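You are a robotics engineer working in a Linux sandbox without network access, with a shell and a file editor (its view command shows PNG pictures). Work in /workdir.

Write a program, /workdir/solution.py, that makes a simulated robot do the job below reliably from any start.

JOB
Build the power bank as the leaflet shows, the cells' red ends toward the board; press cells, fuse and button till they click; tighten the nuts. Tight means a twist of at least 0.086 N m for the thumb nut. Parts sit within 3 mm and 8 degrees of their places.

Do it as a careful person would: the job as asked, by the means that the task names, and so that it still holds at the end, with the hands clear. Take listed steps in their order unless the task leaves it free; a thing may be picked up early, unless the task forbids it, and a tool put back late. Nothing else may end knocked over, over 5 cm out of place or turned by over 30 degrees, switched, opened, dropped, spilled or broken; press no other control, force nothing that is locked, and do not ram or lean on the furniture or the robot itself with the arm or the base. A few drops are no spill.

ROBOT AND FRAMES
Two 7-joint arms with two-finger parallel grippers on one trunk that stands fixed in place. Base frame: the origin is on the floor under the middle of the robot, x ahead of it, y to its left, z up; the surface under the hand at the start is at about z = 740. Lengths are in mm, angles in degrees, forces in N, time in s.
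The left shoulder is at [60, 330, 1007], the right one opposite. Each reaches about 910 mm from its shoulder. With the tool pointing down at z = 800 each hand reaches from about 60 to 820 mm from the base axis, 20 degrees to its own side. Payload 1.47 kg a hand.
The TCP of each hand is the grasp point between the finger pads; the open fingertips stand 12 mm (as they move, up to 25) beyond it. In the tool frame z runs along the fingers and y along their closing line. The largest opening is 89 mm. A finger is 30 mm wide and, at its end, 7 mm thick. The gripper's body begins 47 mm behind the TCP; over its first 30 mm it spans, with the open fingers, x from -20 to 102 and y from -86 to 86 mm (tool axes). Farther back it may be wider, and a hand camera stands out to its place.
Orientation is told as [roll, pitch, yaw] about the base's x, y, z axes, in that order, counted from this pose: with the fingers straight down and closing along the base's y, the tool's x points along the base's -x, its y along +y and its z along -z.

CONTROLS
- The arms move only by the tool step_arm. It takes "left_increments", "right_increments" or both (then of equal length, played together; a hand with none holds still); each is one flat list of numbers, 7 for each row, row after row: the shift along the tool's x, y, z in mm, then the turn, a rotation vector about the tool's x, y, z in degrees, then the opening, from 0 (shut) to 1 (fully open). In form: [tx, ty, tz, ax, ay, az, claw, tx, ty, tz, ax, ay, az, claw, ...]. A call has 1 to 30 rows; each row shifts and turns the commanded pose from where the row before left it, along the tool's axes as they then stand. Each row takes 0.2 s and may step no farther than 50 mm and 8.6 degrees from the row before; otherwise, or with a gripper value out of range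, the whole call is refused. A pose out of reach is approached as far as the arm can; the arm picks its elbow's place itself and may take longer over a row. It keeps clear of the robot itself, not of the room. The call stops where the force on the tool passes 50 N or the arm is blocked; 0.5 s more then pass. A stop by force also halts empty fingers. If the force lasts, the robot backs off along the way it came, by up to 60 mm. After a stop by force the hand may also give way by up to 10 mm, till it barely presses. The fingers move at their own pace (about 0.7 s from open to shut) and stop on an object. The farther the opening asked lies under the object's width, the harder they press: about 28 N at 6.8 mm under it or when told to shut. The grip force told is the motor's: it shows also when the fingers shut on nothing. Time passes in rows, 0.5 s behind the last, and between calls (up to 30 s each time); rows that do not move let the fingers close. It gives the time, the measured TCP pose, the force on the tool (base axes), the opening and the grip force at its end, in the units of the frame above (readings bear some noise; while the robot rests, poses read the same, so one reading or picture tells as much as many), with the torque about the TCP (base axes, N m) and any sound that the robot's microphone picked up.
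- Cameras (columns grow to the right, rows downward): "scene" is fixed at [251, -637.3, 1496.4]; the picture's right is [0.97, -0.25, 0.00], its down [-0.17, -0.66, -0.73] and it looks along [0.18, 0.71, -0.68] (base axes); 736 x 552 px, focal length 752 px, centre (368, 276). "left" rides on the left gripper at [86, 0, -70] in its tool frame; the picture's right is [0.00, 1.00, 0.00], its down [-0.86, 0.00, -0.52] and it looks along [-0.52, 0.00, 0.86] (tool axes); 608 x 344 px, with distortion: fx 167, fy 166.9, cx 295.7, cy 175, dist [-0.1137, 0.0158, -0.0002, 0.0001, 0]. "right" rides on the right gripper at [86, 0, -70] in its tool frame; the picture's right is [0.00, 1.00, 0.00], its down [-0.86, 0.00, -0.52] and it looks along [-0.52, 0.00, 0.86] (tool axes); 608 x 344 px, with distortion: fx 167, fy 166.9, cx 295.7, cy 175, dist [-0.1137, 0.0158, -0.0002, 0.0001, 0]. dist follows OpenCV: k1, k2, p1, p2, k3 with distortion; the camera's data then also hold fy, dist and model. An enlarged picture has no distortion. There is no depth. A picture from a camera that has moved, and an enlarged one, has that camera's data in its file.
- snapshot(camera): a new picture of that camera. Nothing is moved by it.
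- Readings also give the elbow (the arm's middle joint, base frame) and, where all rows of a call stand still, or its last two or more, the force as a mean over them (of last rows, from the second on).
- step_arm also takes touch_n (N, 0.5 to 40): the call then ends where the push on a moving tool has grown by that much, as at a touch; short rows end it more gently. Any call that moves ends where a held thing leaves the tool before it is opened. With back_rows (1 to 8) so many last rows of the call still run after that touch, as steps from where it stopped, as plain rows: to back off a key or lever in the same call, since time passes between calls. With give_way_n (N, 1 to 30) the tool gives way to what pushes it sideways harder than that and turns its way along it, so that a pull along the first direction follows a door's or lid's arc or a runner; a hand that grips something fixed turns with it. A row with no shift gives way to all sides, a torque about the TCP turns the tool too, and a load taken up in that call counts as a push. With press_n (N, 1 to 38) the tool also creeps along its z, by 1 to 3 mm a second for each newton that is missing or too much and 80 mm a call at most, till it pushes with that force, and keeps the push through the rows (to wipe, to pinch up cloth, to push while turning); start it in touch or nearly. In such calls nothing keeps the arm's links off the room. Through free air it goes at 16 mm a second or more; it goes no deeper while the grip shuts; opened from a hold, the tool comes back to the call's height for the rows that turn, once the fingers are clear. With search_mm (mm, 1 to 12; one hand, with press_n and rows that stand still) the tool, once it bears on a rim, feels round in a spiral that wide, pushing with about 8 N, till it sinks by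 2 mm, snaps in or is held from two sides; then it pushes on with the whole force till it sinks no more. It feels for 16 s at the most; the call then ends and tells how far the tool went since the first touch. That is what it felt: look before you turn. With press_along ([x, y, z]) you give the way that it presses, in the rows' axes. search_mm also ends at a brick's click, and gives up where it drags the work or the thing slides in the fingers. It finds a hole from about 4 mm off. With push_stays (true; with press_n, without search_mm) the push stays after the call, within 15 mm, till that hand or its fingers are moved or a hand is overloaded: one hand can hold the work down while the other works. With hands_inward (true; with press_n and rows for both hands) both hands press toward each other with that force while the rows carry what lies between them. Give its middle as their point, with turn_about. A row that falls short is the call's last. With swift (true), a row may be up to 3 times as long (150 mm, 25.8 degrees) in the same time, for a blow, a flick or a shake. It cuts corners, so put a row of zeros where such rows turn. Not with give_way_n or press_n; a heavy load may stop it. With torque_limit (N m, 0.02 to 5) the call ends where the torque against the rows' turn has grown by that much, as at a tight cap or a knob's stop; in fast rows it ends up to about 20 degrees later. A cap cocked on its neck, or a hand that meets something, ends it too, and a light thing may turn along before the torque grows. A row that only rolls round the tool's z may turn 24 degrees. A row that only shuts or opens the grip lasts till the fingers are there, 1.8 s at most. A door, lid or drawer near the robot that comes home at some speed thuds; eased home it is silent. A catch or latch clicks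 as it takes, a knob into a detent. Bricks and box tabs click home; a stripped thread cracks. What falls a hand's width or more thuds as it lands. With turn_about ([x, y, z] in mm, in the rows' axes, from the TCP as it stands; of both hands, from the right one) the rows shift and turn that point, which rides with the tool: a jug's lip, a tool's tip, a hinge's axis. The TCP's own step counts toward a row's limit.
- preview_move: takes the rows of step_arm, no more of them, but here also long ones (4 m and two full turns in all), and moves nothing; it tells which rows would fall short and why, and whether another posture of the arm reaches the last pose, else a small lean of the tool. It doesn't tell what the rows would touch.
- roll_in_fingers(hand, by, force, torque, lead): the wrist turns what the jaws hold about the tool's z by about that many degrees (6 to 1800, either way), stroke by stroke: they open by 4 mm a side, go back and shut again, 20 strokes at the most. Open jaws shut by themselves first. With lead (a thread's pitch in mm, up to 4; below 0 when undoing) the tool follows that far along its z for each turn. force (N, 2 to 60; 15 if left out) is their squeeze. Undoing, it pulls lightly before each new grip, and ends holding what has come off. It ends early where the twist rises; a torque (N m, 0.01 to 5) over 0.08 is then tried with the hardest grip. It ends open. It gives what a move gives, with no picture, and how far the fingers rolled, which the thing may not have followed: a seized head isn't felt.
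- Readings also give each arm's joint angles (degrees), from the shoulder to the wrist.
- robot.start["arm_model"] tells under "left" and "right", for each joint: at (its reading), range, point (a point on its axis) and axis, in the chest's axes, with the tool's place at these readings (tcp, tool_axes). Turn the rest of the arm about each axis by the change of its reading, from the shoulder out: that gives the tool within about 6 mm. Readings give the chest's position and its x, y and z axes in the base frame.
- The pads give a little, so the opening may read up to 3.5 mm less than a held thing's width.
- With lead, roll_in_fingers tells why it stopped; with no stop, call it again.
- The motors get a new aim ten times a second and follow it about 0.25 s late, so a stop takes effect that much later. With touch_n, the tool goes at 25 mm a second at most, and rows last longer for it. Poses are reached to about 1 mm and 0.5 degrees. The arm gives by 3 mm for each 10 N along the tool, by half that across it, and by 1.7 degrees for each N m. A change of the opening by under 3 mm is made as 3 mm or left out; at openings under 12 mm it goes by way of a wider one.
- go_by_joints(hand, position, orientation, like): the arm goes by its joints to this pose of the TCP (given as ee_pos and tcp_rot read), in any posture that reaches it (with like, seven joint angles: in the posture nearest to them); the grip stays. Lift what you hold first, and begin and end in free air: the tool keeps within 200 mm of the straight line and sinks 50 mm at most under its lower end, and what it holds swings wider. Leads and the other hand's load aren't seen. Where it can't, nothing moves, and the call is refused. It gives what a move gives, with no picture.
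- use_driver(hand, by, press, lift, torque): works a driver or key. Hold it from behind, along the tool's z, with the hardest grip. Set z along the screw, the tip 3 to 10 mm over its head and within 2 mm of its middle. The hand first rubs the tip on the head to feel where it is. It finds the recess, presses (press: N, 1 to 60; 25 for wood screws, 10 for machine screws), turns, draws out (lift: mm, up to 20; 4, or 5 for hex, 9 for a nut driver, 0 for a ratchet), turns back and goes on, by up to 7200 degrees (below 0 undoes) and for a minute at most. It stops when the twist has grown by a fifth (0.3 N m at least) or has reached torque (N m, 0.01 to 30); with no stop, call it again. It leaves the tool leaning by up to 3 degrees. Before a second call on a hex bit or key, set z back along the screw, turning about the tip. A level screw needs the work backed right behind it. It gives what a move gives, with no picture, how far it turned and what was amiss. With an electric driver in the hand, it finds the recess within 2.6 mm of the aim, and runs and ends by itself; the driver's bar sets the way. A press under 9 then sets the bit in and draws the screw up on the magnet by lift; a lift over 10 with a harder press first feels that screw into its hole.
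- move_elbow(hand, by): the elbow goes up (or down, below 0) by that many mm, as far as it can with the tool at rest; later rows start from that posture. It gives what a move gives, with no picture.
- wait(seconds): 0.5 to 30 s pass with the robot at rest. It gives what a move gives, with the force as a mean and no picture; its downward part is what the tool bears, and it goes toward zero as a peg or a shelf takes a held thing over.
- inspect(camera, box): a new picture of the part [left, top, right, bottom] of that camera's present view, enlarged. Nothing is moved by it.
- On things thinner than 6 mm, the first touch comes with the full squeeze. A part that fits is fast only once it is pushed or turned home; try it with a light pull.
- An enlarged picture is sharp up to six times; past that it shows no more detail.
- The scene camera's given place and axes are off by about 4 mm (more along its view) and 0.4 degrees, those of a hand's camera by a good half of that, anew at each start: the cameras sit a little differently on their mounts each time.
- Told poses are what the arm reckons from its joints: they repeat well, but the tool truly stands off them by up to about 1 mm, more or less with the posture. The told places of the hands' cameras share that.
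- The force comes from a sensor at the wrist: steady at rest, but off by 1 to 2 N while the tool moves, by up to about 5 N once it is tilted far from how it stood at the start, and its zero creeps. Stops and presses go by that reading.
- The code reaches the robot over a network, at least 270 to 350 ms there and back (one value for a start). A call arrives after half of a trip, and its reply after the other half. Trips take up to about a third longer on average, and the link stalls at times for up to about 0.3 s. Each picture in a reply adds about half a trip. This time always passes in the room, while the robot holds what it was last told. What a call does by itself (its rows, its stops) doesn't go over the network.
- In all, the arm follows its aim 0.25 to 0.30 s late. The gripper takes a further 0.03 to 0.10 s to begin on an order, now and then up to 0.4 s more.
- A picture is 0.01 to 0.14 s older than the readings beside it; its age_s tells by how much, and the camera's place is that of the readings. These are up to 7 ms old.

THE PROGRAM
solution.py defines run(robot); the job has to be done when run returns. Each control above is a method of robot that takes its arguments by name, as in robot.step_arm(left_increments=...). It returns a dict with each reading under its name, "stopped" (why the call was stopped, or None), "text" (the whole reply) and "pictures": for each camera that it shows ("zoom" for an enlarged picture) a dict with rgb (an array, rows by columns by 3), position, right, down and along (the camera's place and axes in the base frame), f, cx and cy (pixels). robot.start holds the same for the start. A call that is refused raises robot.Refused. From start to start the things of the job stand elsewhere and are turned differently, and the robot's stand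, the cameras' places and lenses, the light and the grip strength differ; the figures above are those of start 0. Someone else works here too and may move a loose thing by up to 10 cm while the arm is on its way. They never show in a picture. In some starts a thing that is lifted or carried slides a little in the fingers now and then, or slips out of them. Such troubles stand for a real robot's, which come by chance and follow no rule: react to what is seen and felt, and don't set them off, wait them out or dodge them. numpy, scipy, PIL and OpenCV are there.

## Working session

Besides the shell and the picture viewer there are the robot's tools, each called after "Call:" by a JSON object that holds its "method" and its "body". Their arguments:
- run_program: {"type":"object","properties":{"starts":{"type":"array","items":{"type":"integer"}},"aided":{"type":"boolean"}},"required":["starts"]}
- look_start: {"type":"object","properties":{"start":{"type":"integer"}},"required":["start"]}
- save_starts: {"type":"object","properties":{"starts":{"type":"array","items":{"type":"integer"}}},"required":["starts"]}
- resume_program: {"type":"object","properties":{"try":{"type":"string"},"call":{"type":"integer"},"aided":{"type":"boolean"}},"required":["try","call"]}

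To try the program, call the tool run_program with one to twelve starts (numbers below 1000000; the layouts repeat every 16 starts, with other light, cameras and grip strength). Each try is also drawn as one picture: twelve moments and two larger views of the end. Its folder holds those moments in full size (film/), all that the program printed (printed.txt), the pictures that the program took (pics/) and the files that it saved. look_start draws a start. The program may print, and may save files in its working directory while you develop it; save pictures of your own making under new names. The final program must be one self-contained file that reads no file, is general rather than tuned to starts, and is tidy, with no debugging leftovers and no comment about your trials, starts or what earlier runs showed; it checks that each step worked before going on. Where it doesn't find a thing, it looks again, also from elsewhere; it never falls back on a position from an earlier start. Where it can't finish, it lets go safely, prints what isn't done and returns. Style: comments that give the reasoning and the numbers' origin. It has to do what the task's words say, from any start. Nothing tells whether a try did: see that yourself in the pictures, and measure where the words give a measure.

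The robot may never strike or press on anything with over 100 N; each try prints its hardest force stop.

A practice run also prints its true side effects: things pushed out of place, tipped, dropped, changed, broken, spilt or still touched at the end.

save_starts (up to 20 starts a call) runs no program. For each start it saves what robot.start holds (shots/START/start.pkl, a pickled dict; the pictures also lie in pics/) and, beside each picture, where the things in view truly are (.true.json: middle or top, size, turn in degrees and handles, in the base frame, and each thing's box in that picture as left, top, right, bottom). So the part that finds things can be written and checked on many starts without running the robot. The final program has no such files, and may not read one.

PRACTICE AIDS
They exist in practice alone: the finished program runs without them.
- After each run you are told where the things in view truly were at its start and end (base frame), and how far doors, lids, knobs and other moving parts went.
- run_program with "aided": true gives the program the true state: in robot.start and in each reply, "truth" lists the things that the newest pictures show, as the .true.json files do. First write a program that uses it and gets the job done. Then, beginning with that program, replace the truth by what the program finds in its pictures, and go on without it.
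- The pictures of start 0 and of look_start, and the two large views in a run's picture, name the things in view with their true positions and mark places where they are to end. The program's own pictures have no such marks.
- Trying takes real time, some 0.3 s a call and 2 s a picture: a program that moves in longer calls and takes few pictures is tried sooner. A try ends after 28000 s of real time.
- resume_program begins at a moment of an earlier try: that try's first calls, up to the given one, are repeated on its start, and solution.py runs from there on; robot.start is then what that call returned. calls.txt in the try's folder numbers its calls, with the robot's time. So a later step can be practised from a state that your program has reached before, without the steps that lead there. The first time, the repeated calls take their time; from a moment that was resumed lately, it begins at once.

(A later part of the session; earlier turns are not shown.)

View /workdir/pics/m.png

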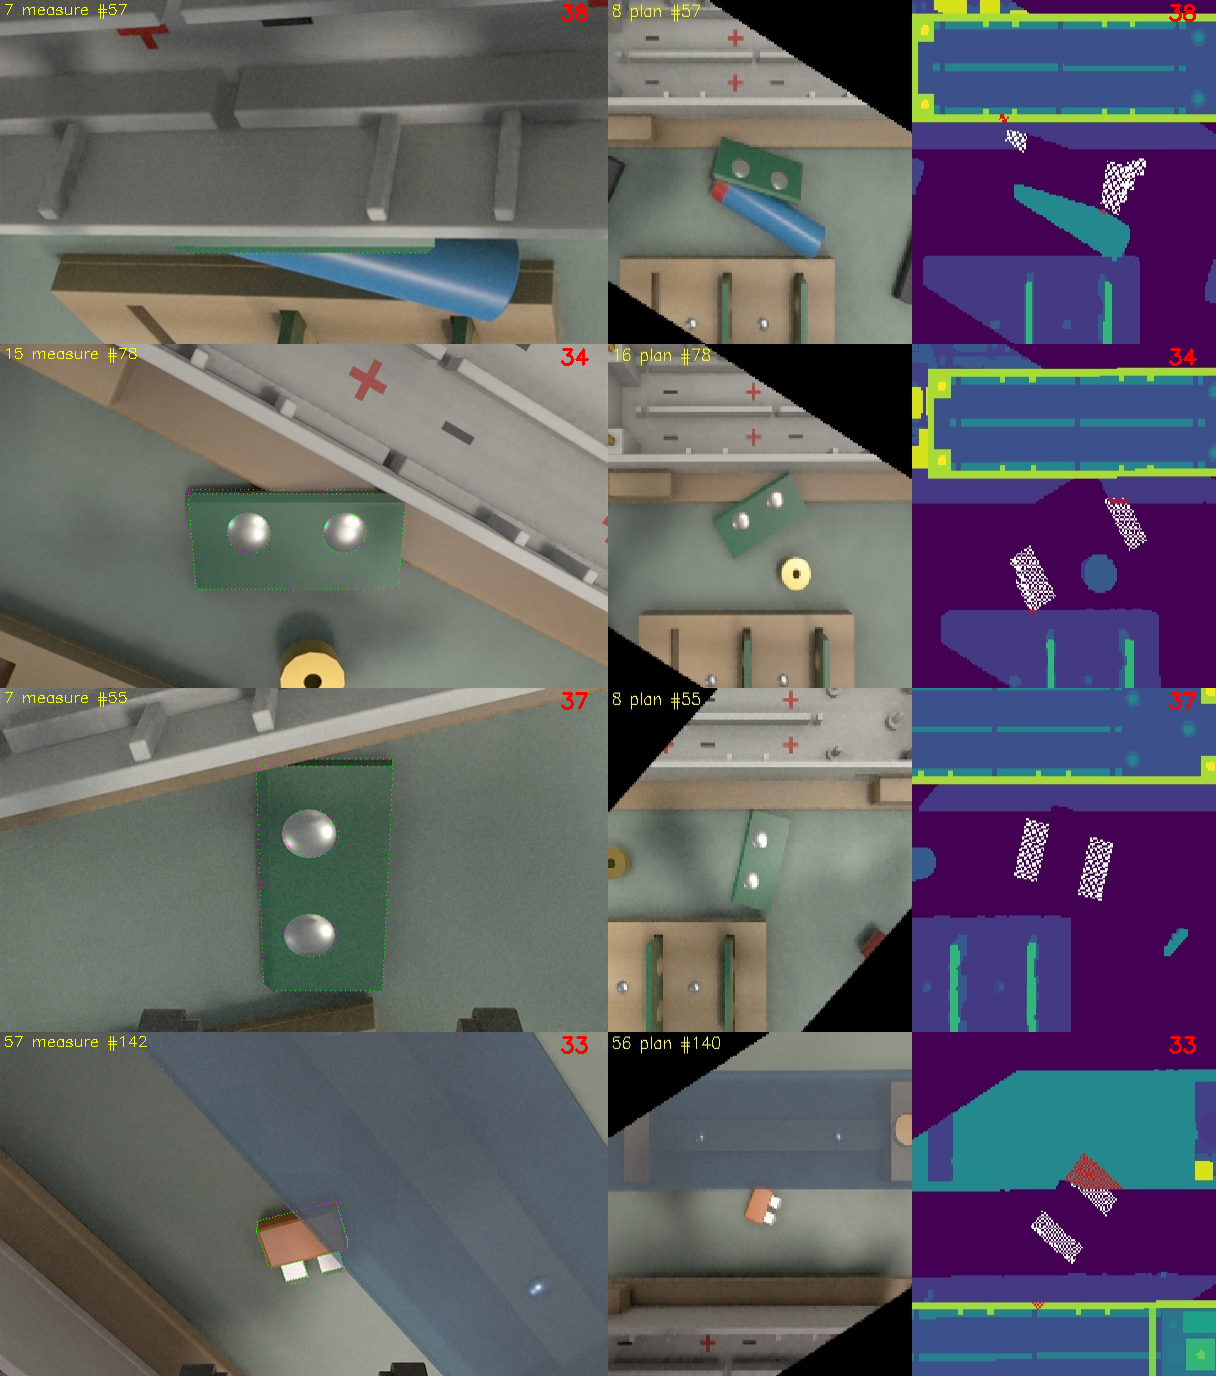

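```bash
cd /workdir && wc -l sol/* && cat sol/07_job.py
```

```text
   108 sol/01_head.py
   164 sol/02_models.py
   363 sol/03_vision.py
   216 sol/04_arm.py
   316 sol/05_kit.py
    97 sol/06_bench.py
   664 sol/07_job.py
  1928 total
# ---------------------------------------------------------------- the job

# The outermost points of the gripper and its camera, in the tool's frame.
HAND = np.array([(x, side * y, z) for x, y, z in ((108, 28, -47), (20, 86, -47), (-20, 86, -47), (15, 22, 25), (-15, 22, 25))
                 for side in (-1, 1)], float)


@dataclass
class Grasp:
    cost: float
    arm: Arm
    grip: Grip
    tool: np.ndarray
    opening: float
    part: np.ndarray  # the part's pose, out of its symmetric ones, that the grip refers to
    blocked: bool = False  # a finger is likely to land on something


def squared(pose_in_hand, grip):
    """A part's pose between the pads once they have centred and aligned it."""
    across = pose_in_hand[:3, :3] @ grip.across
    return pose(pose_in_hand[:3, 3] * [1, 0, 1], swivel(across, Y * np.sign(across[1])) @ pose_in_hand[:3, :3])


class Job:
    def __init__(self, robot):
        self.arms = [Arm(robot, "right"), Arm(robot, "left")]
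        self.robot, self.done, self.surveys = robot, [], 0
        self.bench, self.leaflet_x = None, np.inf
        self.hints = []   # places to look at first for the present step's part
        self.failed = []  # grasps on it that came to nothing
        self.drags = 0    # how often it was dragged
        self.laid = []    # places where parts were set down
        self.fast = set()  # steps whose part needs no more pushing or turning

    def other(self, arm):
        return self.arms[arm is self.arms[0]]

    def intrusion(self, T):
        """How far the hand comes too near to the leaflet, which leans back by 31 degrees from its foot."""
        points = carry(T, HAND)
        return max(0.0, (points[:, 0] - (self.leaflet_x - 8 + 0.55 * (points[:, 2] - TABLE_Z))).max())

    def strain(self, arm, T):
        return np.inf if self.intrusion(T) else arm.strain(T)

    def go(self, arm, goal, opening=None):
        self.other(arm).park()
        arm.travel(goal, opening)

    def built(self, arm, but=None):
        """The models of what has been put together so far, with their poses."""
        things = [(CASE, arm.case)] + [(step.kind.model, arm.case @ step.seat) for step in self.done]
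        return [thing for thing in things if thing[0] is not but]

    # ------------------------------------------------------------ getting to know the place

    def survey(self):
        """Maps the bench from high up; each time from another place, as glare and shadows depend on it."""
        x, views = (500, 400, 590)[self.surveys % 3], []
        self.surveys += 1
        for arm in self.arms:
            arm.rise()
        for arm in sorted(self.arms, key=lambda a: a.parked):
            arm.travel(tool_at(x, 200 * arm.side, 1040, 90 * arm.side), OPEN)
        for arm in self.arms:
            own = [arm.eye.look([(a, b * arm.side, TABLE_Z) for a in xs for b in ys])
                   for xs in ((160, 520), (500, 860)) for ys in ((-10, 200), (190, 400))]
            if arm.eye.table_colour is None:
                arm.eye.table_colour = table_colour(own)
            views += own
        self.bench = Bench(views)

    def find_kit(self):
        for _ in range(3):
            self.survey()
            case = self.bench.case_guess()
            if case is not None:
                self.leaflet_x = self.bench.leaflet_foot(case)
                note("case", case[:3, 3], "leaflet", self.leaflet_x)  # dev
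                for arm in self.arms:
                    case = self.calibrate(arm, case)
                return
        raise Stuck("the case was not found")

    def calibrate(self, arm, case):
        """Corrects the arm's camera from four sides of the case, and feels how high the case's rim is."""
        views = []
        for roll, height in ((-120, 165), (-40, 95), (40, 165), (120, 95))[::1 if arm.joints[6] < 0 else -1]:
            heading = bearing(case[:3, 3] - arm.shoulder)
            self.go(arm, tool_at(*case[:2, 3], TABLE_Z + height, heading + arm.side * (roll + 180)), OPEN)
            views.append(arm.eye.look(square(carry(case, (0, 0, 20)), 60)))
        fits = [[find_case(case @ at(yaw=yaw), view, 9) for view in views] for yaw in (0, 180)]
        fits = max(fits, key=lambda both: sum(fit.match for fit in both))  # which end is the board's
        middle = np.mean([fit.pose[:3, 3] for fit in fits], 0)
        case = at(*middle[:2], TABLE_Z, bearing(sum(fit.pose[:3, 0] for fit in fits)))
        note("cal fits", [round(f.match, 2) for f in fits], case[:3, 3], bearing(case[:3, 0]))  # dev
        rim = carry(case, (-26.5, 24, RIM + fingertip(0)))
        touch = min((tool_at(*rim, bearing(case[:3, 0]) + yaw) for yaw in (0, 180)), key=arm.strain)
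        arm.travel(arm.above(touch), 0)
        if not arm.feel(raised(touch, -5), 11):
            raise Stuck("the case is not where it was seen")
        arm.table_z = TABLE_Z + arm.tool[2, 3] - rim[2]
        arm.rise()
        arm.case = calibrate(arm.eye, views, raised(case, arm.table_z - TABLE_Z))
        note("calibrated", arm.hand, arm.table_z, six(arm.eye.correction), six(arm.case))  # dev
        return case

    # ------------------------------------------------------------ finding a part and a way to grip it

    def look_down(self, kind, point, arms):
        """Two views: one from straight above, for the room round a part, and one from aside, for depth and free of glare."""
        height, half = (190, 125) if kind is COVERS else (115, 62)
        options = []
        for arm, yaw, short in product(arms, range(0, 360, 15), (0, 40, 80)):
            over = tool_at(*point[:2], TABLE_Z + height, yaw)
            T = at(*(-short * unit(arm.wrist(over) * [1, 1, 0]))) @ over @ at(x=-86)  # the camera rides 86 mm aside
            cost = self.strain(arm, T) + 0.3 * arm.parked + 3 * arm.shortfall(over).any() + short / 20
            for rank, aside in enumerate((at(x=86), at(30, 85), at(30, -85))):
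                options.append((cost + self.strain(arm, T @ aside) + 0.2 * ((rank - self.surveys + 1) % 3), arm, T, aside))
        cost, arm, T, aside = min(options, key=lambda o: o[0])
        views = []
        for goal in (T, T @ aside) if cost < np.inf else ():
            self.go(arm, goal, OPEN)
            views.append(arm.eye.look(square((*point[:2], TABLE_Z), half)))
        return arm, views

    def spot(self, step, point, arms):
        """Looks for a loose part near the point; gives the arm that saw it, its pose and the views, or None."""
        kind = step.kind
        arm, views = self.look_down(kind, point, arms)
        built, seat = self.built(arm), arm.case @ step.seat
        seen = [view.behind(built) for view in views]
        fits = parts_near(kind, point, seen, arm.table_z)
        if seen and span(point, seat[:3, 3]) < 25:
            fits = sorted([near_seat(kind, seat, seen, arm.table_z), *fits],
                          key=lambda fit: span(fit.pose[:3, 3], point) / 100 - fit.match)
        for fit in fits:
            for view in seen: note("spot", kind.name, six(fit.pose), fit.match, view=view, fits=[(kind.shown(fit.pose), fit.pose)])  # dev
            around_it = built[:1] if kind is FUSES and self.seat_under(arm, kind, fit.pose) else built  # its holder is solid here
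            if fit.pose[0, 3] < self.leaflet_x - 5 and genuine(kind, fit, seen, arm.table_z, around_it):
                return arm, fit.pose, views
        return None

    def locate(self, step):
        """Follows the hints and then the map's leads; when they run out, maps the bench anew."""
        case, last = self.arms[0].case, None
        for fresh in range(4):
            if fresh:
                self.survey()
            leads = self.bench.leads_for(step.kind)
            leads[:] = sorted((p for p in leads if p[0] < self.leaflet_x - 5), key=lambda p: over_case(case, p, 6))
            if last is not None and leads:  # most likely it is the one nearest to where it was missed
                leads.insert(0, leads.pop(int(np.argmin([span(p, last) for p in leads[:4]]))))
            if last is not None and over_case(case, last, 20):  # the map shows little of what has fallen in there
                self.hints = [last]
            for _ in range(len(self.hints) + min(len(leads), 5)):
                point = self.hints.pop() if self.hints else leads.pop(0)
                found = self.spot(step, point, self.arms)
                if found:
                    leads[:] = [p for p in leads if span(p, found[1][:3, 3]) > 15]
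                    return found
                last = point if last is None else last
                if not fresh:
                    break
        raise Stuck(f"no {step.kind.name} was found")

    def seat_strain(self, arm, step, hold):
        """The least strain with which a part that is held so goes into its seat, and its turn there."""
        tools = [(step.seat @ S @ hold, S) for S in step.kind.symmetries()]
        return min(((self.strain(arm, arm.case @ T) if abs(T[0, 3]) < step.widest else np.inf, S) for T, S in tools),
                   key=lambda o: o[0])

    def grasps(self, step, T, arms):
        """All grasps that the arms can do on a part at T, with their costs, obstacles aside."""
        kind = step.kind
        for grip in kind.grips:
            parts = [T @ S for S in kind.symmetries()]
            upward = [P[2, :3] @ grip.up for P in parts]
            parts = [P for P, up in zip(parts, upward) if up > max(0.75, max(upward) - 1e-3 - (1 - max(upward)) * (grip.up[2] > 0))]
            for arm in arms if parts else []:
                for hold, cost in grip.holds():
                    if grip.use == "seat":
                        cost += self.seat_strain(arm, step, hold)[0]
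                    elif grip.then and grip.then.use == "seat":
                        cost += min(self.seat_strain(self.other(arm), step, h)[0] for h, _ in grip.then.holds())
                    # Any grip will do to shift a part to where a better one can be had.
                    use = "shift" if cost == np.inf else grip.use
                    cost = (0.5 if cost == np.inf else cost) + 4 * (use == "shift")
                    for P in parts:
                        tool, lean = self.leaning(arm, P, hold, grip.width)
                        total = cost + self.strain(arm, tool) + lean
                        if total < np.inf and (use == "shift" or not lean):
                            yield Grasp(total, arm, replace(grip, use=use), tool, 0, P)

    def leaning(self, arm, part, hold, width):
        """The tool's pose, and a cost. Out of an upright tool's range, or near the leaflet, it leans about the part:
        straight back, or better about the closing line, which keeps both pads level."""
        tool, tip = part @ hold, fingertip(width)
        shift = arm.shortfall(tool) - 2 * self.intrusion(tool) * X  # the wrist gives way twice as far as the hand
        pivot = at(x=np.clip(inverse(hold)[0, 3], -13, 13), z=tip)
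        corners = [(x, y, tip) for x in (-15, 15) for y in (-width / 2 - 10, width / 2 + 10)]
        options = [(tool, 0.0)]
        for way in (unit(shift), tool[:3, 0] * np.sign(tool[:3, 0] @ shift)) if shift.any() else ():
            least = np.degrees(shift @ shift / (way @ shift + 1e-9) / (WRIST + tip))
            for angle in np.arange(min(least, 25) + 0.5, 24, 2):
                leant = nudged(tool @ pivot, np.array([0, 0, 0, *(angle * unit(np.cross(UP, way)))])) @ inverse(pivot)
                leant = raised(leant, max(0.0, arm.table_z + 0.2 - carry(leant, corners)[:, 2].min()))
                if self.strain(arm, leant) < np.inf:
                    lost, askew = (leant @ pivot - tool @ pivot)[2, 3], np.degrees(abs(leant[2, 1] - tool[2, 1]))
                    options.append((leant, 0.1 + angle / 20 + lost + askew / 2))
                    break
        return min(options, key=lambda o: self.strain(arm, o[0]) + o[1])

    def plan(self, step, T, relief, arms, present):
        """The best grasp that leaves the fingers clear of what lies round the part."""
        best = None
        for grasp in sorted(self.grasps(step, T, arms), key=lambda g: g.cost):
            if best and grasp.cost > best.cost:
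                break
            grasp.cost += 0.6 * (grasp.arm is not present)
            tried = [old.opening for old in self.failed
                     if span(old.tool[:3, 3], grasp.tool[:3, 3]) < 5 and abs(old.tool[:3, 0] @ grasp.tool[:3, 0]) > 0.97]
            for gap, tight in ((4.5, 0), (2.8, 0.4), (1.6, 1.0)):
                opening = max(grasp.grip.width + 2 * gap, 12.5)  # narrower openings are reached by way of a wide one
                hits, near = (relief.overlap(carry(grasp.tool, finger_soles(grasp.grip.width, opening, margin)))
                              for margin in (0, 2))
                cost = grasp.cost + tight + min(near, 20) / 25 + (5 + hits / 10 if hits > 3 else hits / 2)
                cost += sum(6 if opening > old - 1 else 2 for old in tried)  # narrower fingers may yet get by
                if best is None or cost < best.cost:
                    best = replace(grasp, cost=cost, opening=opening, blocked=hits > 3 or bool(tried))
        if best is None:
            raise Setback("it lies so that no hand can take it")
        note("plan", best.arm.hand, best.grip.use, best.cost, best.opening, best.tool[:3, 3], tool_yaw(best.tool), relief=(relief, best))  # dev
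        return best

    def relief(self, arm, kind, T, views):
        return Relief(views[0], kind, T, self.bench, arm.table_z, self.built(arm))

    def aim_at(self, step, arm, T, views):
        """Brings a hand over the part that was seen at T. Gives the grasp, measured from three places at least."""
        def best_grasp(arms):
            return self.plan(step, T, self.relief(arm, kind, T, views), arms, arm)

        kind = step.kind
        grasp = best_grasp(self.arms)
        if grasp.arm is not arm:
            arm, T, views = self.spot(step, T[:3, 3], [grasp.arm]) or (grasp.arm, T, views)
            grasp = best_grasp([arm])
        for _ in range(3):
            hover = self.hover(arm, grasp.tool)
            self.go(arm, hover, grasp.opening)
            views = views[:2] + [arm.eye.look(np.vstack([carry(T, kind.model.corners), square(T[:3, 3], 30)]))]
            seen = [view.behind(self.built(arm)) for view in views]
            T = measure(kind, T, seen, arm.table_z).pose
            # The told poses differ a little from posture to posture, and the part may just have been moved:
            # so the last view has the last word.
            fit = refine(kind.shown(T), T, seen[-1:], (1, 1, 0.05, 0.05, 0.05, 0.3))
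            note("measure", six(T), six(fit.pose), fit.match, colour_share(kind, fit.pose, seen[-1:]), view=seen[-1], fits=[(kind.shown(T), fit.pose)])  # dev
< truncated lines 269-384 >
...:3, :3]
        T, _ = search(kind.model, around(part, (3, 3, 3, 0, 0, 0), (0.75,) * 6, axes), views, 0.8)
        fit = refine(kind.model, T, views, (2, 2, 2, 0.7, 3, 0.7), part, axes)
        note("offered", six(inverse(part) @ fit.pose), fit.match, view=views[0], fits=[(kind.model, fit.pose)])  # dev
        note("offered", view=views[1], fits=[(kind.model, fit.pose)])  # dev
        if fit.match < 0.25:
            raise Setback("it was not seen in the other hand")
        goal = fit.pose @ hold
        taker.move(backed(goal, 12))
        if taker.feel(goal, 6) > 2:
            raise Setback("the second hand met something")
        self.close(taker, kind, grip, fit.pose)
        giver.grip(giver.opening + 12)
        giver.move(backed(giver.aim, 60))
        giver.park()
        return taker

    # ------------------------------------------------------------ seating a part

    def sight(self, arm, step, view):
        """The step's seat as this view shows it. The case has play in its jig, so it is measured each time."""
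        seat = arm.case @ step.seat
        if step.kind is NUTS:  # the cover hides the case, but the studs stand out
            stud = pose((*seat[:2, 3], arm.case[2, 3]), arm.tool[:3, :3] @ DOWN)
            T, _ = search(STUD, around(stud, (3, 3, 0, 0, 0, 0), (0.3,) * 6), [view], 0.4)
            fit = refine(STUD, T, [view], (3, 3, 0.1, 0.1, 0.1, 0.1), stud, windows=(0.6, 0.4, 0.3))
            seat[:2, 3] = fit.pose[:2, 3]
            model = STUD  # dev
        elif step.kind in (FUSES, CAPS):  # the board has play on its pegs
            board, view = arm.case @ BOARD_SEAT, view.behind(self.built(arm, BOARD))
            T, _ = search(BOARD, around(board, (2.5, 2.5, 0, 0, 0, 2), (0.5, 0.5, 1, 1, 1, 1)), [view], 0.6)
            fit = refine(BOARD, T, [view], (3, 3, 0.3, 0.1, 0.1, 2), board)
            seat = fit.pose @ inverse(BOARD_SEAT) @ step.seat
            model = BOARD  # dev
        else:
            fit = find_case(arm.case, view.behind(self.built(arm, CASE)))
            arm.case = fit.pose if fit.match > 0.3 else arm.case
            seat = arm.case @ step.seat
            model = CASE  # dev
        note("sight", six(fit.pose), fit.match, fit.spread[:3], view=view if model is STUD else view.behind(self.built(arm, model)), fits=[(model, fit.pose)])  # dev
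        if fit.match < 0.3:
            raise Setback("its seat could not be made out")
        return seat

    def beside_case(self, arm, goal):
        """A place level with goal but over the table, so that what slips on the way there does not fall into the case."""
        here, there = (carry(inverse(arm.case), T[:3, 3]) for T in (arm.aim, goal))
        ways = [at(*(arm.case[:3, 0] * (x - there[0]))) @ goal for x in np.copysign(65, here[0]) * np.array([1, -1])]
        return next((T for T in ways if self.strain(arm, T) < np.inf), goal)

    def look_in(self, arm, step, S):
        """One view shows both the held part and its seat. Gives the tool's pose that brings them together."""
        kind, held = step.kind, arm.held
        seat = arm.case @ step.seat @ S
        goal = arm.above(seat @ inverse(held.pose), CARRY_Z + 12 * (kind is NUTS))
        if kind is COVERS:  # it would hide the case
            goal = at(*(75 * seat[:2, 1])) @ goal
        elif not over_case(arm.case, arm.aim[:3, 3], 45):
            self.go(arm, self.beside_case(arm, goal))
        self.go(arm, goal)
        points = np.vstack([square(seat[:3, 3], 105 if kind is COVERS else 12 if kind is NUTS else 30),
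                            carry(arm.tool @ held.pose, kind.model.corners)])
        view = arm.eye.look(points)
        # Across the pads it lies where they are, and along them where it was gripped; it may have slid down.
        T, axes = view.tool @ held.pose, view.tool[:3, :3]
        slid, _ = search(kind.model, around(T, (0, 0.5, 6, 0, 0, 0), (0.5,) * 6, axes), [view], 0.6)
        fit = refine(kind.model, slid, [view], (0.6 if kind is COVERS else 0.2, 0.3, 2, 0.03, 0.1, 0.03), T, axes)
        note("in hand", six(held.pose), six(inverse(view.tool) @ fit.pose), fit.match, view=view, fits=[(kind.model, fit.pose)])  # dev
        if fit.match < 0.2:
            raise Setback("it has turned in the fingers")
        held.pose = inverse(view.tool) @ fit.pose
        return self.sight(arm, step, view.behind([(kind.model, view.tool @ held.pose)])) @ S @ inverse(held.pose)

    def put_in(self, arm, step):
        """Lowers the held part into its seat; where it catches, looks again and tries a little aside."""
        kind, arm.clicked = step.kind, False
        hold = inverse(arm.held.pose)
        S = self.seat_strain(arm, step, hold)[1]
        if kind is NUTS:  # with the wrist wound up for a long first stroke
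            S = min(kind.symmetries(), key=lambda S: abs(arm.roll(arm.case @ step.seat @ S @ hold) - 120 * arm.side))
        for aside in ((0, 0), (0, 0), (0.7, 0), (-0.7, 0), (0, 0.7), (0, -0.7), (1.4, 0), (-1.4, 0)):
            home = self.look_in(arm, step, S) @ at(*aside)
            end = raised(home, max(-2.0, arm.case[2, 3] + step.lowest_tip + fingertip(arm.opening) - home[2, 3]))
            arm.follow(between(arm.aim, raised(home, arm.left(home) - 4), 20))
            arm.feel(end, kind.slack + 10)
            note("lowered", arm.left(home), (inverse(home) @ arm.tool)[:3, 3])  # dev
            if kind is NUTS and arm.left(home) > kind.slack:  # it stands on the stud's tip
                arm.press(6, search_mm=2)
            if min(arm.left(home), arm.left(end)) > (1.0 if step.lowest_tip else kind.slack):
                continue
            if kind is FUSES and not self.start_fuse(arm):
                continue
            # The fuse and the cap would topple if they were let go before they are in.
            if kind not in (FUSES, CAPS) or self.click(arm, step) or (kind is FUSES and -5 < arm.left(home) < 2.5):
                return home @ arm.held.pose
        raise Setback("it would not go into its seat")

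    @staticmethod
    def start_fuse(arm):
        """Tips the board with the blades, leans with it, and feels whether they enter the slot."""
        arm.press(4)
        tips = arm.aim @ arm.held.pose @ at(z=FUSE.corners[:, 2].min())
        lean = np.append([0, 0, 0], BOARD_TIP * (arm.case @ BOARD_HINGE)[:3, 1])
        arm.press(4, [nudged(tips, lean * t) @ inverse(tips) @ arm.aim for t in np.linspace(0.2, 1, 5)])
        start = arm.tool
        arm.press(14)
        note("fuse sank", -arm.left(start), (inverse(start) @ arm.tool)[:3, 3])  # dev
        if arm.clicked or arm.left(start) < -1.2:  # on the holder's top it sinks by 0.6 mm at most, in the slot by 1.7
            return True
        arm.move(backed(arm.aim, 12))  # a harder push would squeeze it out of the fingers
        return False

    def click(self, arm, step):
        """Pushes harder and harder till the part clicks, then eases off. Tells whether it did."""
        for force in step.kind.forces:
            if not arm.clicked:
                arm.press(force)
        arm.press(2)
        return arm.clicked

    def over_seat(self, arm, point):
        """The tool at this point, closing across the case, whichever way round is nearer."""
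        return min((tool_at(*point, bearing(arm.case[:3, 0]) + yaw) for yaw in (-90, 90)),
                   key=lambda T: arm.strain(T) + abs(wrap(tool_yaw(T) - tool_yaw(arm.aim))) / 90)

    def push(self, arm, step, T):
        """Pushes a part that lies in its seat home with the shut fingertips; if it won't go, a little further along."""
        height = carry(T, step.kind.model.corners)[:, 2].max() + fingertip(0)
        top = self.over_seat(arm, (*(T[:2, 3] - step.inset * arm.case[:2, 0]), height))
        arm.follow(between(arm.aim, raised(arm.aim, max(1.0, 35 - arm.left(top))), 14))
        arm.grip(0)
        for along in (0, 6, -6):
            arm.move(raised(top @ at(x=along), 12 if along else arm.left(top) - 2))
            if arm.feel(raised(top @ at(x=along), -4), 11) > step.kind.slack + 4:
                break
            if self.click(arm, step):
                return
        raise Setback("it did not click")

    def tighten(self, arm, step):
        """A margin over the 0.086 N m asked. The thread is M4, 0.7 mm a turn, so six turns take the nut home."""
        if arm.held:  # till its thread has caught, it falls off as soon as it is let go
            arm.press(4, [arm.aim @ at(yaw=angle) for angle in range(8, 241, 8)])
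            arm.grip(arm.opening + 8)
            arm.move(arm.aim @ at(yaw=-120))  # back to the middle of the wrist's range
        for _ in range(2):
            reply = self.robot.roll_in_fingers(hand=arm.hand, by=1500, lead=0.7, torque=0.12)
            arm.read(reply)
            arm.aim, arm.asked = arm.tool, arm.opening
            if reply["stopped"]:
                if "torque asked" in reply["stopped"]:
                    return
                break
        raise Setback("it did not come tight")

    def check(self, arm, step):
        """Looks whether the part sits where it belongs."""
        kind, seat = step.kind, arm.case @ step.seat
        arm.asked = OPEN if kind is COVERS else arm.asked
        arm.rise()
        arm.travel(arm.above(tool_at(*seat[:3, 3], tool_yaw(arm.aim)), CARRY_Z + 15), OPEN)
        view = arm.eye.look(square(seat[:3, 3], 105 if kind is COVERS else 35))
        if kind not in (COVERS, NUTS):
            seat = self.sight(arm, step, view.behind([(kind.model, seat)]))
        view = view.behind(self.built(arm))
        T, _ = search(kind.model, around(seat, (2, 2, 0, 0, 0, 2), (0.5, 0.5, 1, 1, 1, 1)), [view], 0.6)
        fit = refine(kind.model, T, [view], (2, 2, 0.3, 0.5, 0.5, 2), seat)
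        note("check", six(inverse(seat) @ fit.pose), fit.match, colour_share(kind, fit.pose, [view]), view=view, fits=[(kind.model, fit.pose)])  # dev
        if fit.match < 0.25 or span(fit.pose[:3, 3], seat[:3, 3]) > (3.5 if kind is NUTS else 2.5):
            raise Setback("it does not sit right")

    # ------------------------------------------------------------ going through the leaflet

    def seat_under(self, arm, kind, T):
        """The open step, if any, in whose seat a part at T lies: it may have been left there or fallen into it."""
        for step in STEPS:
            if step.kind.model is kind.model and step not in self.done:
                highest = kind.slack if kind.forces or kind is NUTS else 2
                for off in (inverse(arm.case @ step.seat @ S) @ T for S in kind.symmetries()):
                    if (span(off[:3, 3], (0, 0)) < 3 and -3 < off[2, 3] < highest
                            and np.linalg.norm(rotation_vector(off[:3, :3])) < 7 + 180 / 24 * (kind.axis is not None)):
                        return step
        return None

    def finish_in_place(self, arm, step, T):
        """Makes a part fast that was found in its seat."""
        if step not in self.fast and (step.kind.forces or step.kind is NUTS):
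            tool = self.over_seat(arm, T[:3, 3])
            arm.travel(arm.above(tool), 25)
            arm.clicked = False
            if step.kind is NUTS:
                arm.feel(raised(tool, fingertip(25) - 2.5), 5)
                self.tighten(arm, step)
            else:
                self.push(arm, step, T)
            self.fast.add(step)

    def advance(self, step):
        """One round of work: the step's part is fitted, or else laid where a better grip on it can be had."""
        kind = step.kind
        arm, T, views = self.locate(step)
        self.hints = [T[:3, 3]]
        own = self.seat_under(arm, kind, T)
        if own:
            note("found in seat", STEPS.index(own))  # dev
            self.finish_in_place(arm, own, T)
            return self.done.append(own)
        self.fast.discard(step)
        grasp = self.aim_at(step, arm, T, views)
        if grasp.blocked and self.drags < 3 and carry(T, kind.model.corners)[:, 2].max() < arm.table_z + 10:
            self.drags += 1
            if self.drag(grasp.arm, step, grasp.part, self.relief(arm, kind, T, views)):
                return
        self.take(kind, grasp)
        arm, use = grasp.arm, grasp.grip.use
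        if use == "turn":
            arm, use = self.hand_over(arm, step, grasp.grip.then), grasp.grip.then.use
        if use == "shift":
            return self.set_down(arm, step)
        T = self.put_in(arm, step)
        self.hints = [T[:3, 3]]
        if kind is NUTS:
            self.tighten(arm, step)
        else:
            arm.grip(max(arm.opening + (10 if kind is COVERS else 5.5), 12.5))
        if kind is CELLS:  # the fingers are too thick to reach down beside it
            self.push(arm, step, T)
        if kind.forces and not arm.clicked:  # a part that was held askew may click as it is let go
            raise Setback("it did not click")
        self.fast.add(step)
        self.check(arm, step)
        self.done.append(step)

    def let_go(self, step):
        """After a setback: hands apart and up, and what they still hold laid down."""
        for arm in self.arms:
            if arm.held and arm.opening < 1:
                arm.held = None
            if arm.aim[2, 2] > -0.8 and not arm.held:
                arm.move(backed(arm.aim, 50))
            arm.rise()
        for arm in self.arms:
            if arm.held:
                self.set_down(arm, step)

    def do(self, step):
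        self.hints, self.failed, self.drags, setback = [], [], 0, False
        for _ in range(10):
            try:
                if setback:
                    self.let_go(step)
                    setback = False
                self.advance(step)
                if step in self.done:
                    return
            except Setback as trouble:
                print(f"{step.kind.name}: {trouble}")
                note("SETBACK", trouble); dev_setback()  # dev
                setback = True
                if isinstance(trouble, Dropped):
                    self.hints = [trouble.place]
        raise Stuck(f"the {step.kind.name} could not be fitted")

    def open_steps(self):
        return [step for step in STEPS if step not in self.done]

    def build(self):
        self.find_kit()
        while self.open_steps():
            checkpoint(self)  # dev
            self.do(self.open_steps()[0])

    def withdraw(self):
        for step in self.open_steps()[:1]:
            self.let_go(step)
        for arm in sorted(self.arms, key=lambda a: a.aim[2, 3]):
            arm.park()


def run(robot):
    robot = Recorder(robot)  # dev
    job = Job(robot)
    restore(job)  # dev
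    for work in (job.build, job.withdraw):
        try:
            work()
        except (Stuck, Setback, robot.Refused) as trouble:
            print(f"Stopped: {trouble}.")
    missing = ", ".join(step.kind.name for step in job.open_steps())
    print(f"Not done: {missing}." if missing else "The power bank is built.")
```

```bash
cd /workdir && sed -n 266,388p sol/07_job.py
```

```text
                break
        return grasp

    @staticmethod
    def hover(arm, tool):
        return backed(tool, max(CARRY_Z - arm.lowest(tool), 35) / -tool[2, 2])

    # ------------------------------------------------------------ handling a part

    def take(self, kind, grasp):
        arm = grasp.arm
        if abs(grasp.opening - arm.asked) > 0.1:
            arm.grip(OPEN if abs(grasp.opening - arm.asked) < 3.2 and grasp.opening > 60 else grasp.opening + 8)
            arm.grip(grasp.opening)
        way = arm.left(grasp.tool)
        arm.follow(between(arm.aim, backed(grasp.tool, way - 4), 10))
        left = arm.feel(grasp.tool, 4)
        self.failed.append(grasp)
        if left > 1.8:
            raise Setback("the fingers met something on the way down")
        if left:
            arm.move(backed(arm.tool, 1.0))
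        self.close(arm, kind, grasp.grip, grasp.part)
        self.failed.pop()
        arm.move(self.hover(arm, arm.aim), 20)

    @staticmethod
    def close(arm, kind, grip, T):
        arm.grip(0)
        # The pads give a little, and a part that is only shifted may turn between them.
        if not grip.width - min(7 if grip.use == "shift" else 3.5, grip.width / 2) < arm.opening < grip.width + 2:
            arm.grip(max(grip.width, arm.opening) + 9)
            raise Setback("the fingers did not close on it as they should")
        arm.held = Held(kind.model, squared(inverse(arm.aim) @ T, grip))

    def set_down(self, arm, step):
        """Lays the held part on a free place, turned so that a hand can go on with it from there."""
        kind, plan = step.kind, self.bench.plan
        flat = kind.level(pose(arm.aim[:3, 3], swivel(arm.aim[:3, 2], -UP) @ arm.aim[:3, :3]) @ arm.held.pose)
        flat[2, 3] += arm.table_z - kind.foot(flat)
        places = np.array([plan.place(*index) for index in np.argwhere(self.bench.room[::5, ::5] > 22) * 5])
        half = max(np.ptp(kind.model.corners[:, 0]) / 2 - 8, 0)
        used = sum(np.linalg.norm(places - place, axis=1) < 50 for place in self.laid[-3:])  # the map doesn't show those
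        options = []
        for yaw in range(0, 360, 20):
            along = half * (turn(z=yaw) @ flat[:3, 0])
            room = np.min([plan.read(self.bench.room, places + t * along) for t in (-1, 0, 1)], 0)
            merit = np.minimum(room, 45) - np.hypot(places[:, 0] - 430, places[:, 1]) / 20 - 100 * used
            options += [(merit[i], pose((*places[i, :2], flat[2, 3]), turn(z=yaw) @ flat[:3, :3])) for i in merit.argsort()[-12:]]
        places = [T for _, T in sorted(options, key=lambda o: -o[0]) if self.strain(arm, T @ inverse(arm.held.pose)) < 1]
        if not places:
            raise Stuck(f"there is no free place for the {kind.name}")
        T = next((T for T in places if any(g.grip.use != "shift" and g.cost < 1.5 for g in self.grasps(step, T, self.arms))),
                 places[0])
        tool = T @ inverse(arm.held.pose)
        note("set down", six(T))  # dev
        self.go(arm, self.hover(arm, tool))
        arm.feel(backed(tool, -3), 12)
        arm.grip(max(arm.opening + 8, 12.5))
        arm.move(self.hover(arm, arm.aim), 20)
        self.hints = [T[:3, 3]]
        self.laid.append(T[:3, 3])

    def drag(self, arm, step, T, relief):
        """Where a flat part leaves no room for both fingers, their shut tips press on it and draw it to a place
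        and a turn at which it can be gripped. Tells whether there was a way."""
        def free(points, path):
            return relief.overlap(np.vstack([carry(P, points) for P in path])) <= 3

        body, middle = step.kind.model.points[::4], T[:3, 3]
        ways = [distance * turn(z=heading) @ X for heading in range(0, 360, 20) for distance in (15, 30, 45)]
        ways = [way for way in sorted(ways, key=lambda way: -relief.room(middle + way))
                if free(body, between(raised(T, 1), at(*way + UP) @ T, 3))]
        ends = [(nudged(T, np.array([*way, 0, 0, twist])), twist) for way in ways[:4] for twist in both_ways(25, 50)]
        top = np.array([*middle[:2], carry(T, body)[:, 2].max() + fingertip(0)])
        tools = sorted((tool_at(*top, yaw) @ at(x) for yaw in range(0, 360, 15) for x in both_ways(6, 11)),
                       key=lambda tool: self.strain(arm, tool) + span(tool[:3, 3], top) / 10)
        for end, _ in sorted(ends, key=lambda e: self.plan(step, e[0], relief, self.arms, arm).cost + abs(e[1]) / 25):
            for tool in tools:
                path = [tool] + between(tool, end @ inverse(T) @ tool, 4)
                if self.strain(arm, tool) + self.strain(arm, path[-1]) < np.inf and free(finger_soles(0, 0, 1), path):
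                    note("drag", six(T), six(end), tool[:3, 3], tool_yaw(tool))  # dev
                    self.go(arm, self.hover(arm, tool), 0)
                    arm.feel(raised(tool, -3), 9)
                    arm.press(6)
                    arm.press(6, [arm.aim @ inverse(tool) @ P for P in path])
                    arm.rise()
                    self.hints = [end[:3, 3]]
                    return True
        return False

    def hand_over(self, giver, step, grip):
        """Gives a part a quarter turn: the hands meet at a right angle, each leaning by 45 degrees."""
        kind, taker, side = step.kind, self.other(giver), giver.side
        x = giver.case[0, 3]
        place = np.array([x + (75 if x < 480 else -75), 0, TABLE_Z + 120])  # beside the case, in case it should fall
        part = pose(place, frame((0, side, -1), (0, -side, -1)) @ giver.held.pose[:3, :3])
        giver.travel(part @ inverse(giver.held.pose))
        part = giver.tool @ giver.held.pose
        options = [(taker.strain(part @ S @ hold) + (self.seat_strain(taker, step, hold)[0] if grip.use == "seat" else 0),
                    S, hold) for S in kind.symmetries() for hold, _ in grip.holds()
                   if carry(S, grip.up) @ grip.up > 0.99 and abs(carry(S, grip.across) @ grip.across) > 0.99]
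        _, S, hold = min(options, key=lambda o: o[0])
        part, views = part @ S, []
        for stand_off in (at(-35, 0, -65), at(0, 0, -20)):
            goal = part @ hold @ stand_off
            taker.follow(between(taker.aim, goal, 20) + [goal]) if views else taker.travel(goal, grip.width + 12)
            views.append(taker.eye.look(part[:3, 3] + 25 * np.vstack([np.eye(3), -np.eye(3)]))
                         .behind([(fingers(giver.opening), giver.tool @ at(z=-1))]))
        axes = giver.tool[:3, :3]
        T, _ = search(kind.model, around(part, (3, 3, 3, 0, 0, 0), (0.75,) * 6, axes), views, 0.8)
        fit = refine(kind.model, T, views, (2, 2, 2, 0.7, 3, 0.7), part, axes)
        note("offered", six(inverse(part) @ fit.pose), fit.match, view=views[0], fits=[(kind.model, fit.pose)])  # dev
        note("offered", view=views[1], fits=[(kind.model, fit.pose)])  # dev
        if fit.match < 0.25:
            raise Setback("it was not seen in the other hand")
        goal = fit.pose @ hold
        taker.move(backed(goal, 12))
        if taker.feel(goal, 6) > 2:
            raise Setback("the second hand met something")
        self.close(taker, kind, grip, fit.pose)
        giver.grip(giver.opening + 12)
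        giver.move(backed(giver.aim, 60))
```

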